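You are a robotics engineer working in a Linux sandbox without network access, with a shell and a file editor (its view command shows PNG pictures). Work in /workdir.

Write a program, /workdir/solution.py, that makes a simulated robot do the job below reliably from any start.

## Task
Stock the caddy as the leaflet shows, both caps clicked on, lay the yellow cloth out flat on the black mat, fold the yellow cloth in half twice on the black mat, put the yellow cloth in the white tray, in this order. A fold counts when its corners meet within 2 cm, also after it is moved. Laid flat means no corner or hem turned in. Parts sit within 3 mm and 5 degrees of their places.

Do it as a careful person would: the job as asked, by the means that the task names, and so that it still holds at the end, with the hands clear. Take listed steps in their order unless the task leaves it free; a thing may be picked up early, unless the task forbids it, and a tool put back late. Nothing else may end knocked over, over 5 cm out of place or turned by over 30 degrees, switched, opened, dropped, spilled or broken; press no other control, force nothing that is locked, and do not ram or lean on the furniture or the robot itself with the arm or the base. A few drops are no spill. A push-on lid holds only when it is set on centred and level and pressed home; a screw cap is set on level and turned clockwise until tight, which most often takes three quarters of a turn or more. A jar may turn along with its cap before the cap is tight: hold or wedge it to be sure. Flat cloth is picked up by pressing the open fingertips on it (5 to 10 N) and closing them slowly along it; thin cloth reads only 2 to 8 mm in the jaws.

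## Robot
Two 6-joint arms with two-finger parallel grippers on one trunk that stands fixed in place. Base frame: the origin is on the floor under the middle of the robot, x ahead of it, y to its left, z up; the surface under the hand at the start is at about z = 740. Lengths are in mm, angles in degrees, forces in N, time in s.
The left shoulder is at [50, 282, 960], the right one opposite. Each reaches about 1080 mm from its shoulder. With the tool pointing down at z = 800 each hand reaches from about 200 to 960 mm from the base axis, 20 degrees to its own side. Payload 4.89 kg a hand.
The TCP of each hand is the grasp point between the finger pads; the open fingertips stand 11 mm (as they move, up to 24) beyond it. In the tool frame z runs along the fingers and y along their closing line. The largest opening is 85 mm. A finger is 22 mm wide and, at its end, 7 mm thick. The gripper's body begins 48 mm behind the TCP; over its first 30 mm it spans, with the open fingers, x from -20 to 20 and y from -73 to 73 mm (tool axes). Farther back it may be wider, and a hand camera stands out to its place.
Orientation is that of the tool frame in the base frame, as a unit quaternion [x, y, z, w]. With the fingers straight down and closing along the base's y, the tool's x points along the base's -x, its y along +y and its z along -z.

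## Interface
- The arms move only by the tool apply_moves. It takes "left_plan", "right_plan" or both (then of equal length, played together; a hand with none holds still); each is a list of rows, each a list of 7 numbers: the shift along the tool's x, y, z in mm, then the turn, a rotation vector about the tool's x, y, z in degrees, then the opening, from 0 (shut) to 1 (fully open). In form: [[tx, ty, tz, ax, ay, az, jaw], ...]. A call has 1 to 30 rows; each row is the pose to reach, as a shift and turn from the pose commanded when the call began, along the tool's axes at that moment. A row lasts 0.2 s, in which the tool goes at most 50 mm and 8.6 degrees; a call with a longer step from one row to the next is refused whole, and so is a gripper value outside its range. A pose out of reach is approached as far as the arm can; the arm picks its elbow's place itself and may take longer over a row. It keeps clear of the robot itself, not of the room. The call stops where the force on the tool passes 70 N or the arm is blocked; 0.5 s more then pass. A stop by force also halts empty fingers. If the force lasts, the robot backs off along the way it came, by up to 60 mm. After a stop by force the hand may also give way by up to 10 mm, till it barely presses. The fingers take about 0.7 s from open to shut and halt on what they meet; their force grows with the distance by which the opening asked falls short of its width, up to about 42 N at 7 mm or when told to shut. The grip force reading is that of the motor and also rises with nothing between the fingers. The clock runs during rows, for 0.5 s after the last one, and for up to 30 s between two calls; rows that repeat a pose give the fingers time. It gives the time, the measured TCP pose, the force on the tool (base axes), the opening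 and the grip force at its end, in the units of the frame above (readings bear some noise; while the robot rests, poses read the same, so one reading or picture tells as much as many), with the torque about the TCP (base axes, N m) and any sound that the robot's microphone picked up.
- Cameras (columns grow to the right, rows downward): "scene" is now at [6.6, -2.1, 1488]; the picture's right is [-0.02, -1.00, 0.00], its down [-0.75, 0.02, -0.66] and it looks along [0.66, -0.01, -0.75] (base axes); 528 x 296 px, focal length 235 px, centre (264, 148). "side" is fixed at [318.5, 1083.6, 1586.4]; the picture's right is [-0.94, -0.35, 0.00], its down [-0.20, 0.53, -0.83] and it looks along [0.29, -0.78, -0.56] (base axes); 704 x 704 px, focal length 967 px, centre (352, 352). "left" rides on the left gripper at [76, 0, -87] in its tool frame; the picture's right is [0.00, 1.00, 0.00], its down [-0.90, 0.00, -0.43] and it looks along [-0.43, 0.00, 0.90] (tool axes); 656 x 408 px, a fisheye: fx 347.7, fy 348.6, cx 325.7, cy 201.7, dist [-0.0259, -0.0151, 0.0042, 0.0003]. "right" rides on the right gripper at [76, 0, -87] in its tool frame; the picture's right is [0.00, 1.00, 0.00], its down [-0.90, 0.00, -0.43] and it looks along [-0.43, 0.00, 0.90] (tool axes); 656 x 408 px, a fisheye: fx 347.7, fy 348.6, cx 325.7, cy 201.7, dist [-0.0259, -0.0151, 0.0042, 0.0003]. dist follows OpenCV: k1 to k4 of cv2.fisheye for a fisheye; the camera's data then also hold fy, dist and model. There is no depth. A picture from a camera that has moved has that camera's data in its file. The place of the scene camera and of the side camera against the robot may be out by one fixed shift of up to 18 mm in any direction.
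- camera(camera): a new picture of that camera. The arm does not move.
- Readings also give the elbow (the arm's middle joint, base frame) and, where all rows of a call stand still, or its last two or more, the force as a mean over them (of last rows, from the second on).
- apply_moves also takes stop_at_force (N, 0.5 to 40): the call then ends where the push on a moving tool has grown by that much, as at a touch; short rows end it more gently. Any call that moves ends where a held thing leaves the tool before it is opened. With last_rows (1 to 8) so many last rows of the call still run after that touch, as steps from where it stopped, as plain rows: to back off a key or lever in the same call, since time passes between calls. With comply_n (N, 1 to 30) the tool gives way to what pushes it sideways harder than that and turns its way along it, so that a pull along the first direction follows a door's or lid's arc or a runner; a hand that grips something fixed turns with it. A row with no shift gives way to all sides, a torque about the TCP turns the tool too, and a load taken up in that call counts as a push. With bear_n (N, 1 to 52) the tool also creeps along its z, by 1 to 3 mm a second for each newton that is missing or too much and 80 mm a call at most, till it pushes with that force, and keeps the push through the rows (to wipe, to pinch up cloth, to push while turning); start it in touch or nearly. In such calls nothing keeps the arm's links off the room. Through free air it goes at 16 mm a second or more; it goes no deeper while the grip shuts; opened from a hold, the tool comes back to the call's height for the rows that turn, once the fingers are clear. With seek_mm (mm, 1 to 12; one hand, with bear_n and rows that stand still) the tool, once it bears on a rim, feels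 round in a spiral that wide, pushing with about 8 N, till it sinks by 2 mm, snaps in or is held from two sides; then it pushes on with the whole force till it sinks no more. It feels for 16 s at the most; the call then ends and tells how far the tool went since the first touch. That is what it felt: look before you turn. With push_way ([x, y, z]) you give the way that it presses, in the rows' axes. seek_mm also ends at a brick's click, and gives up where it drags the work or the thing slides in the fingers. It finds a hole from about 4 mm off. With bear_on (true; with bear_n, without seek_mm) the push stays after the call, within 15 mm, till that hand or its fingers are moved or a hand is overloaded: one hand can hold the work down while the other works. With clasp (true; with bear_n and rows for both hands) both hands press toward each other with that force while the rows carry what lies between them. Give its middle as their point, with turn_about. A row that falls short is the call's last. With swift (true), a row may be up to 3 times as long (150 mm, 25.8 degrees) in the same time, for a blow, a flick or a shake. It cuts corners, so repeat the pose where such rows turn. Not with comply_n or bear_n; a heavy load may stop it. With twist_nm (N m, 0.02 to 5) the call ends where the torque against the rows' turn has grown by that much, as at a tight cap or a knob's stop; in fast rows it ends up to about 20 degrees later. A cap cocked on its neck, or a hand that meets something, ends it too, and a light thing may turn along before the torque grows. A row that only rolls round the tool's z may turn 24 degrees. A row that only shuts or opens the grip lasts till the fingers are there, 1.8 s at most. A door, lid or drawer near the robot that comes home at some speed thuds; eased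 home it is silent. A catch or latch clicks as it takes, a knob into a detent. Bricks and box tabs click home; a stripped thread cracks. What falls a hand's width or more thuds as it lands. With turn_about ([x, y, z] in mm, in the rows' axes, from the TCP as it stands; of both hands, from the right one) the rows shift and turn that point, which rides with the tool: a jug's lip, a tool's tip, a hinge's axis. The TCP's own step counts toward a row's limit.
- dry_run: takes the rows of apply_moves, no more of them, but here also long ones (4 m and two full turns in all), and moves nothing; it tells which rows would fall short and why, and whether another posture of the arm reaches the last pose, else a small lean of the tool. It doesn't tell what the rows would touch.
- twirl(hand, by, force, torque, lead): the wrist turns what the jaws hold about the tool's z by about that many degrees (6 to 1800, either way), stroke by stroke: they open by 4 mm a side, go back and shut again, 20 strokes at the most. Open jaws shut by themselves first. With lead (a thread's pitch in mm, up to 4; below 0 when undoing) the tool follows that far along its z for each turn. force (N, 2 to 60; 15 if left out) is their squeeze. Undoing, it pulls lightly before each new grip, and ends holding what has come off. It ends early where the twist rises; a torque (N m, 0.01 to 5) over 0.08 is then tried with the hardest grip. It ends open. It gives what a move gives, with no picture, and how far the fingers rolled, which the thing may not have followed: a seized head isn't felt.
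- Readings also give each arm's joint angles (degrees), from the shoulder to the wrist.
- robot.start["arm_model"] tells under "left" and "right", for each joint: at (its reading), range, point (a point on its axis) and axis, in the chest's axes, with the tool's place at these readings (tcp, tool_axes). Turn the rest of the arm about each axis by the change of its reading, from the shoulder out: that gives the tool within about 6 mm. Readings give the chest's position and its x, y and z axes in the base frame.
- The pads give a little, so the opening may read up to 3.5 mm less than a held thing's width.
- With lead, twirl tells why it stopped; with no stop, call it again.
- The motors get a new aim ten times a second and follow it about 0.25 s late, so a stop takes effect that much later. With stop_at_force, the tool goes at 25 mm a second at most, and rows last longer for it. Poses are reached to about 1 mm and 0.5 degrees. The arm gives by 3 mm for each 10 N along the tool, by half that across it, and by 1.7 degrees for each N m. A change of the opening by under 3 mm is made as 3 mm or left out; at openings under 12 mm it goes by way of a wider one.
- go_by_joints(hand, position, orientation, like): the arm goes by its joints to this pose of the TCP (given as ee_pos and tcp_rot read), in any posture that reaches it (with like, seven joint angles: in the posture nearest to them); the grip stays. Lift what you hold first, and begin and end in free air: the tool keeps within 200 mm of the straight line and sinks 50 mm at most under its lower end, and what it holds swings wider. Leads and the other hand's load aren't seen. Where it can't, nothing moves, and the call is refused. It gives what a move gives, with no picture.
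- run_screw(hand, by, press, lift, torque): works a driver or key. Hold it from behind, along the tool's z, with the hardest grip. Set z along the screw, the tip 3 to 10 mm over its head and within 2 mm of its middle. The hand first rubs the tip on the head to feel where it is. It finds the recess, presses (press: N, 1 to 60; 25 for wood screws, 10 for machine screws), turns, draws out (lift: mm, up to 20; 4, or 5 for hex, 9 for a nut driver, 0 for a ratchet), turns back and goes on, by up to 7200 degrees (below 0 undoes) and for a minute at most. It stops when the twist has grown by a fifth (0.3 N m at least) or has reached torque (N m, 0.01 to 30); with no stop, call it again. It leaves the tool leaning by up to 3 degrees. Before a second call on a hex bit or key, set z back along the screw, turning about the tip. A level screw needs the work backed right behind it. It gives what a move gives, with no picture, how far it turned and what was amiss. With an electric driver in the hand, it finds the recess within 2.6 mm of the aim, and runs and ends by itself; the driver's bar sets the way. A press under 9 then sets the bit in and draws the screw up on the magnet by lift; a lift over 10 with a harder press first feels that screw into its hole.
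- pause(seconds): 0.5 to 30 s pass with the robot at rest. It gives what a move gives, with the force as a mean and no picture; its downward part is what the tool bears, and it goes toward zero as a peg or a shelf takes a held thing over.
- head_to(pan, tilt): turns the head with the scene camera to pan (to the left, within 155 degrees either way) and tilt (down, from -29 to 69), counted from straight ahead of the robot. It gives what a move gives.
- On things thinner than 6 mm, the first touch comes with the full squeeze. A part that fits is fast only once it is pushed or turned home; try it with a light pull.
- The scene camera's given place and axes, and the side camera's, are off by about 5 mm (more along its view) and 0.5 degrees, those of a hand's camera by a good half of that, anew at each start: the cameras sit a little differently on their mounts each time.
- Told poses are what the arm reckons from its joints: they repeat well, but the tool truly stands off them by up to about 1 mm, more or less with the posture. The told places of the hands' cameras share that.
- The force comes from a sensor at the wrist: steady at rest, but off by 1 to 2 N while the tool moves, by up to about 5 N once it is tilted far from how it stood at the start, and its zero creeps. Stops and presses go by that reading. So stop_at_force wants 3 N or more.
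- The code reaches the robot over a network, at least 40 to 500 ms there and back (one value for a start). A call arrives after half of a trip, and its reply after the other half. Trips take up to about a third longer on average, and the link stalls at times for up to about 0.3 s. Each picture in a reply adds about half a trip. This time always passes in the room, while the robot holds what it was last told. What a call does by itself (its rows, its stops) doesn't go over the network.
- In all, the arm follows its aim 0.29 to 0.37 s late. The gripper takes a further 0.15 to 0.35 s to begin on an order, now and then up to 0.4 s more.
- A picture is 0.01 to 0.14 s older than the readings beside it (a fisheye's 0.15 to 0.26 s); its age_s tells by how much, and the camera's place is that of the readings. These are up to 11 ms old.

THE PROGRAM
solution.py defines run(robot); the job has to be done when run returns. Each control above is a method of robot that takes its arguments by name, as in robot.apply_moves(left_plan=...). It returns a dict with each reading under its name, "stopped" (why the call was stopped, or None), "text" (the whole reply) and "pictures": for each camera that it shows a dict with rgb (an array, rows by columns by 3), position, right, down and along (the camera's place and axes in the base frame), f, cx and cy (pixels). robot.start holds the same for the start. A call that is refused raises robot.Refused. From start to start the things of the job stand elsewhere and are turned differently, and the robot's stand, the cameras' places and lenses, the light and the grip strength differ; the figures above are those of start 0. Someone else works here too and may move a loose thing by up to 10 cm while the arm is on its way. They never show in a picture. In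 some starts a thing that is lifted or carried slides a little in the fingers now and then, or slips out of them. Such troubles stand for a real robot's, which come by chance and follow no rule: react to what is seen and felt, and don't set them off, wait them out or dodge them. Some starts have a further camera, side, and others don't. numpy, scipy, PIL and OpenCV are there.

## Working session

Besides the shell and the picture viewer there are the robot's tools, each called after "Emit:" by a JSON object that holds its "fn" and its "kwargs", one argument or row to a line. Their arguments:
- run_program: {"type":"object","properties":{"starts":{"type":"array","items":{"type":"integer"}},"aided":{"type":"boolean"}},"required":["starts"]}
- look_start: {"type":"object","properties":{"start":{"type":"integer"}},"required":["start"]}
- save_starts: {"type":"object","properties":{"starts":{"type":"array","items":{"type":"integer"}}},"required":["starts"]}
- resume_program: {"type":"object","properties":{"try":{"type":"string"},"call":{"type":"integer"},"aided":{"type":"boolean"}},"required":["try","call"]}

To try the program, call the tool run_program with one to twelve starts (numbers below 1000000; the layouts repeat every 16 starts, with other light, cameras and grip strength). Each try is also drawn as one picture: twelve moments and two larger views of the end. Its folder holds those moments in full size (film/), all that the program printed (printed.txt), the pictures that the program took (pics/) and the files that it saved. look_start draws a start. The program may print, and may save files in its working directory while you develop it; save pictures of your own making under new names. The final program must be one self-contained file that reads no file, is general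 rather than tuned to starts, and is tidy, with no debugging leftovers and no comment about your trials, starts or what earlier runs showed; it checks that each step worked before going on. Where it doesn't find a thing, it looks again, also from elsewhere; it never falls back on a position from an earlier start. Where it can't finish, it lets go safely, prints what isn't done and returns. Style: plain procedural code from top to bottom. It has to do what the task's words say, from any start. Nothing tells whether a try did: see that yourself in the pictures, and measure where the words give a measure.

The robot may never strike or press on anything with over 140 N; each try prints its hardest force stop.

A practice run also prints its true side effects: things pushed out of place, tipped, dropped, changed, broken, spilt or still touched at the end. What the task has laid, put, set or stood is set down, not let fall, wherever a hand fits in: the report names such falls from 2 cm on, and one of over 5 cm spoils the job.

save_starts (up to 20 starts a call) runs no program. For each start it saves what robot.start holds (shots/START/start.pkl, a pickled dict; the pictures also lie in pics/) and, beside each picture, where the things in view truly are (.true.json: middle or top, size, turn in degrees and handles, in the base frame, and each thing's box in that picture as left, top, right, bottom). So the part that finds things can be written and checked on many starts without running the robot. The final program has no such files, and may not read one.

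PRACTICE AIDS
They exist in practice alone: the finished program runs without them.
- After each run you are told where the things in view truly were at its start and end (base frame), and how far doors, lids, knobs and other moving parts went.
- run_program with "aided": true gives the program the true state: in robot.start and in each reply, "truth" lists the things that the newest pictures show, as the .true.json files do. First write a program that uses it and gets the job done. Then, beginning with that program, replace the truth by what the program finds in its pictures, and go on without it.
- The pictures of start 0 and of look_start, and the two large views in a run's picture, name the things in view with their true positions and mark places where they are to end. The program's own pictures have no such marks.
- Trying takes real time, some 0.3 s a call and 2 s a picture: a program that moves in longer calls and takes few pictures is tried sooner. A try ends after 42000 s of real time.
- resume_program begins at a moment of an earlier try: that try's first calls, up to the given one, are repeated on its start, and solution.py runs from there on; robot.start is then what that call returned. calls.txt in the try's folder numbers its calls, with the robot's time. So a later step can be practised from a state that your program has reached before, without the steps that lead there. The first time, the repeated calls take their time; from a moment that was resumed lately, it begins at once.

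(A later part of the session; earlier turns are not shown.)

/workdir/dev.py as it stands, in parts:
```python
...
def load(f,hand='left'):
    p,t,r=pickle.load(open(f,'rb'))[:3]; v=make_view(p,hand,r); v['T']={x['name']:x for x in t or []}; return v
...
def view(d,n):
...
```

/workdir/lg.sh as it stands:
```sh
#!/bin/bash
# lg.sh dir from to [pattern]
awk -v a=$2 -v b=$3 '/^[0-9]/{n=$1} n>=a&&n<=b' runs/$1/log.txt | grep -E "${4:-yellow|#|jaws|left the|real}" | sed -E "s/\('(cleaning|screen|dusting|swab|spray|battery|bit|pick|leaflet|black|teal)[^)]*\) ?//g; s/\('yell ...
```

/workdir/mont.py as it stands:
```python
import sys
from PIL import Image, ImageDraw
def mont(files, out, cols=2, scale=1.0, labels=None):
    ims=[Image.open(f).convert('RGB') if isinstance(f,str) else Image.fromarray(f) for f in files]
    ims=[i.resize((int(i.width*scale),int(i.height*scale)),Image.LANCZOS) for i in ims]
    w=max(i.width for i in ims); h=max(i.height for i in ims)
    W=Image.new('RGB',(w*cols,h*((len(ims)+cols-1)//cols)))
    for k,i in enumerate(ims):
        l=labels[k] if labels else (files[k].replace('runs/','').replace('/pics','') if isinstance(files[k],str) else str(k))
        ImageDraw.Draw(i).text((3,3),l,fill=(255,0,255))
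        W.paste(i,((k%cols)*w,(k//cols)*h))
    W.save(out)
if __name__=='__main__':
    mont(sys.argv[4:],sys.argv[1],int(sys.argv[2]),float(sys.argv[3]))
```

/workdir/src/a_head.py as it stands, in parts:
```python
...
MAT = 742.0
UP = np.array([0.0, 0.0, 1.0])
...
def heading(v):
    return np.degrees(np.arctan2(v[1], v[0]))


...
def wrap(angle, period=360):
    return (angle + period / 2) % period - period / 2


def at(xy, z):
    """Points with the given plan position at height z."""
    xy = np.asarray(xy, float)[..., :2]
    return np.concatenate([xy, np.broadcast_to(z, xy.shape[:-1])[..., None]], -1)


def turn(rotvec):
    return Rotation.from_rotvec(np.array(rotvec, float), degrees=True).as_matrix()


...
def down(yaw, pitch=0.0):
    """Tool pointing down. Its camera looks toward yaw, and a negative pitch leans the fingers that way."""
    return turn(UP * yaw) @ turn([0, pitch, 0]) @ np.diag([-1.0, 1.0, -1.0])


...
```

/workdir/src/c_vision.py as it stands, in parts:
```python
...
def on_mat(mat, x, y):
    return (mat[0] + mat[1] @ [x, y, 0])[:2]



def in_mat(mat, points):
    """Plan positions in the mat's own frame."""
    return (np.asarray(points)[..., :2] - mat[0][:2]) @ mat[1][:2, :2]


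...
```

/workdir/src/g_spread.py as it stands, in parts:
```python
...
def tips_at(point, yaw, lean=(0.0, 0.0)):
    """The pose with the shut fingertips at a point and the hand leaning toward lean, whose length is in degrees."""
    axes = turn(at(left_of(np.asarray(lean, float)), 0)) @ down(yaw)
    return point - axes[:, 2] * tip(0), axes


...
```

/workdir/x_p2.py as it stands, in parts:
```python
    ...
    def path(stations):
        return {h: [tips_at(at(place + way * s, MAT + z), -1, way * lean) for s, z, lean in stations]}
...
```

View /workdir/v/a.png

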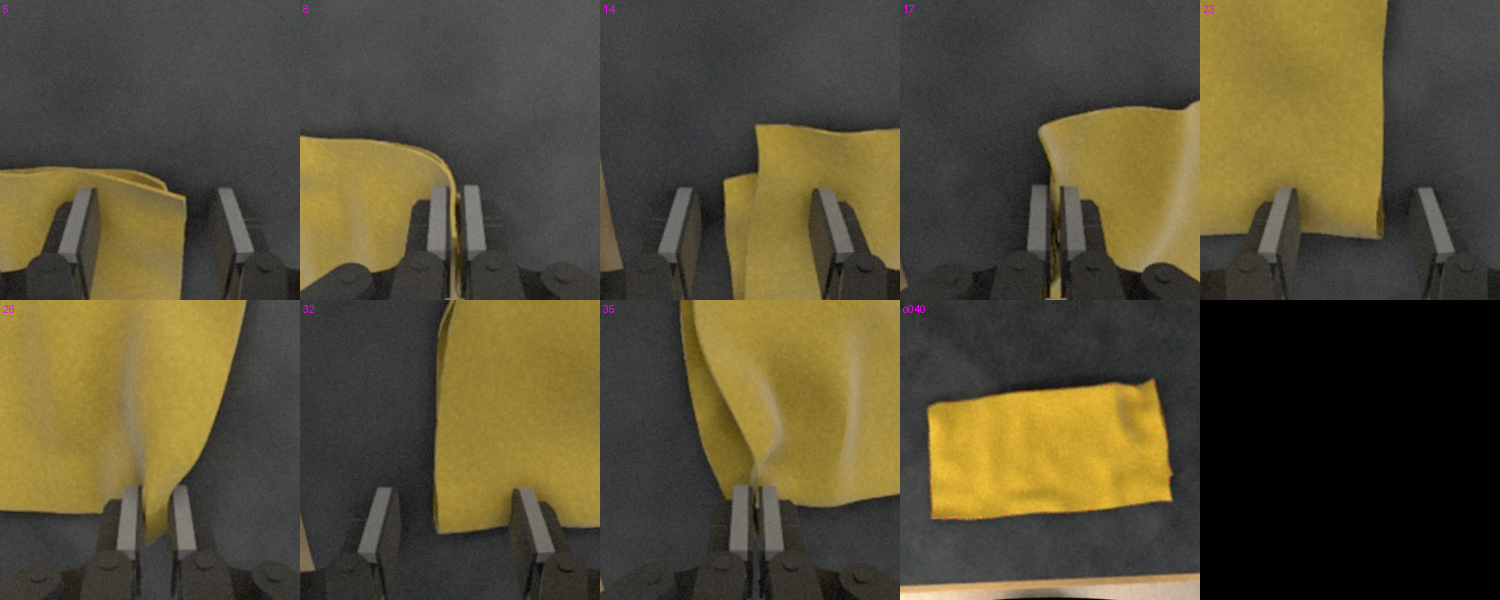

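```bash
cd /workdir && grep -h 'pinch/jaws' runs/026_*/log.txt | grep -oE 'w[0-9.]+ g[0-9]+' | awk '{w=substr($1,2); g=substr($2,2)+0; if (g<20) print $0}' | sort | uniq -c | tr '\n' ';'; echo; cat > t10.py <<'E'
import json,glob,kin
from dev import *
for s in range(16):
    T={}
    for f in glob.glob('shots/%d/pics/*.true.json'%s):
        j=json.load(open(f)); j=j if isinstance(j,list) else j.get('things',j)
        T.update({t['name']:t for t in j})
    m=T['black mat']; mat=[np.array(m['top']),turn(UP*wrap(m['yaw'],90))]
    cad=T['cleaning caddy']; tr=T['white tray']
    out=[]
    x0,y0=-50,-30
    way=-mat[1][:2,1]
    for hand,x in (('left',x0-133),('right',x0+133)):
        r=''
        for y,z,lean in ((y0+132,100,0),(y0+132,0,0),(y0-115,15,0),(y0-115,15,20),(y0-115,15,35),(y0-115,15,50)):
            p=on_mat(mat,x,y); yaw=heading(mat[1][:,0])+(0 if hand=='left' else 180)
            P,A=tips_at(at(p,MAT+z),yaw,way*lean)
            q,e=kin.path(hand,[(at(on_mat(mat,x,0),900),down(yaw/2)),(P,A)],n=4)
            r+='.' if e<1 else 'X'
        out.append(r+' q6 %4d'%q[5])
    print(s,mat[0][:2],'%3d'%wrap(m['yaw'],90),out,'caddy',in_mat(mat,cad['centre']).round(),'tray',in_mat(mat,tr.get('top',tr.get('centre'))).round())
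E
python3 t10.py; grep -n "CADDY\|def obstacles" -A1 src/d_parts.py src/e_caddy.py | head -40
```

```text
      1 w0.0 g16;      1 w0.0 g17;      1 w0.0 g18;      4 w0.0 g19;      2 w0.0 g2;      1 w0.0 g3;      1 w1.2 g2;      1 w1.2 g3;      1 w1.3 g1;      1 w1.8 g1;      1 w1.8 g8;      1 w2.1 g13;      2 w2.2 g3;      1 w2.2 g5;      1 w2.3 g10;      1 w2.3 g13;      1 w2.3 g16;      1 w2.3 g8;      1 w2.4 g12;      1 w2.4 g16;      1 w2.4 g17;      1 w2.4 g6;      2 w2.4 g7;      1 w2.4 g8;      1 w2.7 g8;      1 w2.8 g12;      1 w2.8 g14;      1 w2.8 g18;      2 w2.8 g4;      1 w2.8 g5;      1 w2.8 g6;      1 w2.8 g9;      1 w2.9 g11;      1 w2.9 g12;      1 w2.9 g13;      1 w2.9 g17;      1 w2.9 g6;      1 w3.0 g6;      1 w3.1 g10;      1 w3.1 g11;      1 w3.1 g7;      1 w3.2 g13;      1 w3.2 g16;      1 w3.2 g4;      1 w3.2 g5;      1 w3.2 g6;      1 w3.3 g4;      1 w3.3 g6;      1 w3.6 g16;      1 w3.6 g4;      2 w3.6 g5;      1 w3.6 g8;      1 w3.7 g10;      1 w3.7 g15;      1 w3.8 g8;      2 w3.9 g11;      1 w4.0 g5;      1 w4.0 g6;      1 w4.0 g8;      1 w4.1 g12;      1 w4.1 g5;      1 w4.3 g5;      3 w4.3 g6;      1 w4.4 g5;      1 w4.4 g9;      1 w4.5 g10;      3 w4.5 g4;      1 w4.8 g15;      1 w4.8 g4;      1 w4.8 g6;      1 w4.8 g7;      1 w5.2 g3;      1 w5.2 g4;      1 w5.3 g5;      1 w5.5 g4;      1 w5.6 g4;      1 w5.6 g5;      1 w6.3 g10;      1 w6.3 g17;      1 w6.5 g2;      1 w6.5 g4;      1 w6.6 g10;      1 w6.7 g3;      1 w6.8 g4;      1 w7.2 g9;      1 w7.7 g4;      2 w7.9 g10;      1 w8.0 g11;      1 w8.4 g17;
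0 [683. -21.]  -1 ['...... q6   62', '...... q6 -189'] caddy [ 97. 356.] tray [ -73. -364.]
1 [704. -37.]   2 ['.....X q6   63', '...... q6 -194'] caddy [ 93. 335.] tray [ -68. -365.]
2 [618.  -2.]  -4 ['...... q6   63', '...... q6 -183'] caddy [ 41. 263.] tray [ -70. -365.]
3 [683.  35.]   7 ['...... q6   66', '...... q6 -192'] caddy [  2. 267.] tray [ -70. -365.]
4 [584.  41.]   4 ['...... q6   68', '...... q6 -188'] caddy [ 44. 333.] tray [ -70. -366.]
5 [654. 117.]   3 ['...... q6   61', 'XX.... q6 -177'] caddy [  1. 330.] tray [ -66. -366.]
6 [558.  -3.]  -7 ['...... q6   64', '...... q6 -181'] caddy [-17. 276.] tray [ -69. -365.]
7 [697. -37.]   0 ['.....X q6   62', '...... q6 -192'] caddy [ 65. 393.] tray [ -71. -365.]
8 [595. 105.]   6 ['...... q6   66', '...... q6 -182'] caddy [ 96. 256.] tray [ -71. -365.]
9 [556. -87.]   2 ['.....X q6   70', '...... q6 -204'] caddy [ 63. 364.] tray [ -71. -365.]
10 [652.  14.]   2 ['...... q6   65', '...... q6 -189'] caddy [-11. 393.] tray [ -68. -366.]
11 [692.  84.]   0 ['...... q6   59', 'XX.... q6 -177'] caddy [-68. 263.] tray [ -68. -365.]
12 [621.  53.]   3 ['...... q6   65', '...... q6 -185'] caddy [170. 362.] tray [ -72. -365.]
13 [602. -15.]   0 ['...... q6   66', '...... q6 -191'] caddy [ 30. 360.] tray [ -72. -365.]
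14 [674. -55.]  -7 ['...... q6   60', '...... q6 -186'] caddy [ 67. 282.] tray [ -68. -366.]
15 [599.  79.]   6 ['...... q6   67', '...... q6 -185'] caddy [-11. 368.] tray [ -71. -365.]
src/d_parts.py:4:CADDY_HALF = (75.0, 28.0)
src/d_parts.py:5:CADDY_TOP = 772.5
src/d_parts.py-6-HOLE_DEPTH = 26.0
--
src/d_parts.py:42:    *caddy, met = fit_edges(views, lambda eye: joined(rims + frame_edges(*CADDY_HALF, 3, 24)), *caddy, slack, **options)
src/d_parts.py-43-    return caddy, met
--
src/d_parts.py:47:    out = outside_box(xy, *CADDY_HALF)
src/d_parts.py-48-    in_hole = np.any([length(xy - [x, 0]) < r for x, r in HOLES.values()], 0)
--
src/e_caddy.py:38:            middle, yaw, score = match_plan(views, "teal", CADDY_TOP, *PARTS_AREA, caddy_pattern, 90, yaws, 2.5)
src/e_caddy.py-39-            if score > 0.25:
src/e_caddy.py:40:                caddy, met = fit_caddy(views, (at(middle, CADDY_TOP), turn(UP * yaw)), stocked, [5, 5, 0.02, 0.5, 0.3, 3])
src/e_caddy.py-41-                trace("caddy", score, caddy[0], heading(caddy[1][:, 0]), met)
--
src/e_caddy.py:56:def obstacles(mat, caddy, stocked, loose):
src/e_caddy.py-57-    """What the hand has to keep off, as upright cylinders (x, y, radius, top)."""
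--
src/e_caddy.py:59:    things = [(*(place + axes @ [x, y, 0])[:2], 12, CADDY_TOP + 3) for x in range(-65, 66, 13) for y in (-18, 18)]
src/e_caddy.py-60-    things += [(*on_mat(mat, MAT_HALF[0] + 50 + 0.5 * z, y), 10, TABLE + z + 20) for y in range(0, 320, 20) for z in (0, 50, 100, 200)]
--
src/e_caddy.py:278:    spots = spots[outside_box((spots - caddy[0][:2]) @ caddy[1][:2, :2], *CADDY_HALF) > 3]
src/e_caddy.py-279-    loose = {}
```

```bash
cd /workdir && grep -o -E "^[0-9]+ |\('white tray[^)]*\)" runs/026_start141/log.txt | grep -B1 tray | tr '\n' ' '; echo; for s in 136 137 138 139 140 142 143 144 145 149 150; do echo -n "$s: "; grep -o -E "\('white tray[^)]*\)" runs/026_start$s/log.txt | sed "s/('white tray', //" | tr -d ' ' | tr '\n' ' '; echo; done
```

```text
3  ('white tray', [530, -380, 752], 0) -- 32  ('white tray', [548, -389, 752], 0) -- 47  ('white tray', [567, -401, 752], 0) -- 62  ('white tray', [585, -408, 752], 0) 
136: [563,-265,752],0) 
137: [498,-454,752],0) 
138: [597,-354,752],0) 
139: [624,-281,752],0) 
140: [568,-315,752],0) 
142: [562,-410,752],0) 
143: [567,-291,752],0) [565,-289,752],0) 
144: [604,-384,752],0) 
145: [649,-404,752],0) 
149: [606,-252,752],0) 
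150: [445,-357,752],0) 
```

```bash
cd /workdir && ./lg.sh 026_start141 24 42 . | sed -E "s/\('white tray[^)]*\) ?//" | cut -c1-120; python3 - <<'E'
from dev import *
mont([view('026_start141',n)['rgb'] for n in (26,32)],'v/a.png',2,1,['26','32'])
E
```

```text
24 CAM right spread_cloth/see_cloth
  # outline 2 True 0.23 [  38.59 -398.56] [ 270.71 -262.47]
  # TRUE [[743,-331,741],[867,-298,742],[777,-389,743],[666,-419,741]] 0.25 803.00 gaps [67,115,117,128,128,235]
  # flat? 0.23 [226.34  89.34 216.31  88.05] [8.28 2.24 5.89 8.81]
  # hems []
25 pinch/go_through 7 t51 2s r [658,-334,890] F[0,0,1] w44.3 g0  
26 pinch/go_through 3 t53 1s r [658,-332,806] F[0,0,1] w44.3 g0  
27 pinch/go_through 8 t55 2s r [658,-332,785] F[0,0,2] w45.0 g0 row 7 (right hand): the force on the tool changed by as 
28 CAM right take_tip/pinch
  # still there 0.98 128
29 take_tip/pinch 8 t57 2s r [658,-332,785] F[0,0,4] w45.0 g1  
30 pinch/jaws 1 t59 6s r [658,-332,787] F[-1,1,9] w0.0 g28  
31 pinch/go_through 3 t60 3s r [658,-332,796] F[0,0,0] w0.0 g28  
32 CAM right take_tip/pinch [[744,-331,741],[867,-298,742],[779,-391,743],[675,-425,741]],0.24,804.0) 
33 leave_cloth/jaws 1 t62 1s l [430,440,998] F[0,0,0] w50.5 g0 r [658,-332,796] F[0,0,0] w50.5 g0  
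34 rise/go_through 4 t64 1s r [658,-332,899] F[0,1,0] w50.5 g0  
35 park/go_through 1 t65 1s l [430,439,999] F[0,0,0] w85.2 g0  
36 see_cloth/go_through 10 t68 2s r [500,-63,1076] F[0,0,0] w50.5 g0  
37 CAM right spread_cloth/see_cloth
38 see_cloth/go_through 6 t70 1s r [667,-84,1082] F[0,1,1] w50.5 g0  
39 CAM right spread_cloth/see_cloth
  # outline 2 True 0.21 [  57.97 -404.51] [ 270.72 -262.46]
  # TRUE [[744,-331,741],[867,-298,742],[779,-391,743],[675,-425,741]] 0.24 804.00 gaps [69,109,117,127,128,230]
  # flat? 0.21 [202.93  87.68 211.27  88.42] [14.6   1.51  6.77  7.57]
  # hems []
40 pinch/go_through 9 t74 2s r [679,-390,891] F[0,1,1] w44.3 g0  
41 pinch/go_through 3 t75 1s r [679,-390,807] F[0,0,1] w44.3 g0  
42 pinch/go_through 9 t77 5s r [679,-389,785] F[1,0,2] w44.3 g0 row 7 (right hand): the force on the tool changed by as Traceback (most recent call last):
  File "<stdin>", line 2, in <module>
  File "/workdir/dev.py", line 21, in view
    f=glob.glob('/workdir/runs/%s/%03d_*.pkl'%(d,n))[0]; hand=f[:-4].split('_')[-1]
      ~~~~~~~~~~~~~~~~~~~~~~~~~~~~~~~~~~~~~~~~~~~~~~^^^
IndexError: list index out of range
```

```bash
cd /workdir && python3 - <<'E'
from dev import *
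mont([view('026_start141',n)['rgb'] for n in (24,28)],'v/a.png',2,1,['24','28'])
E
```

```text
(no output)
```

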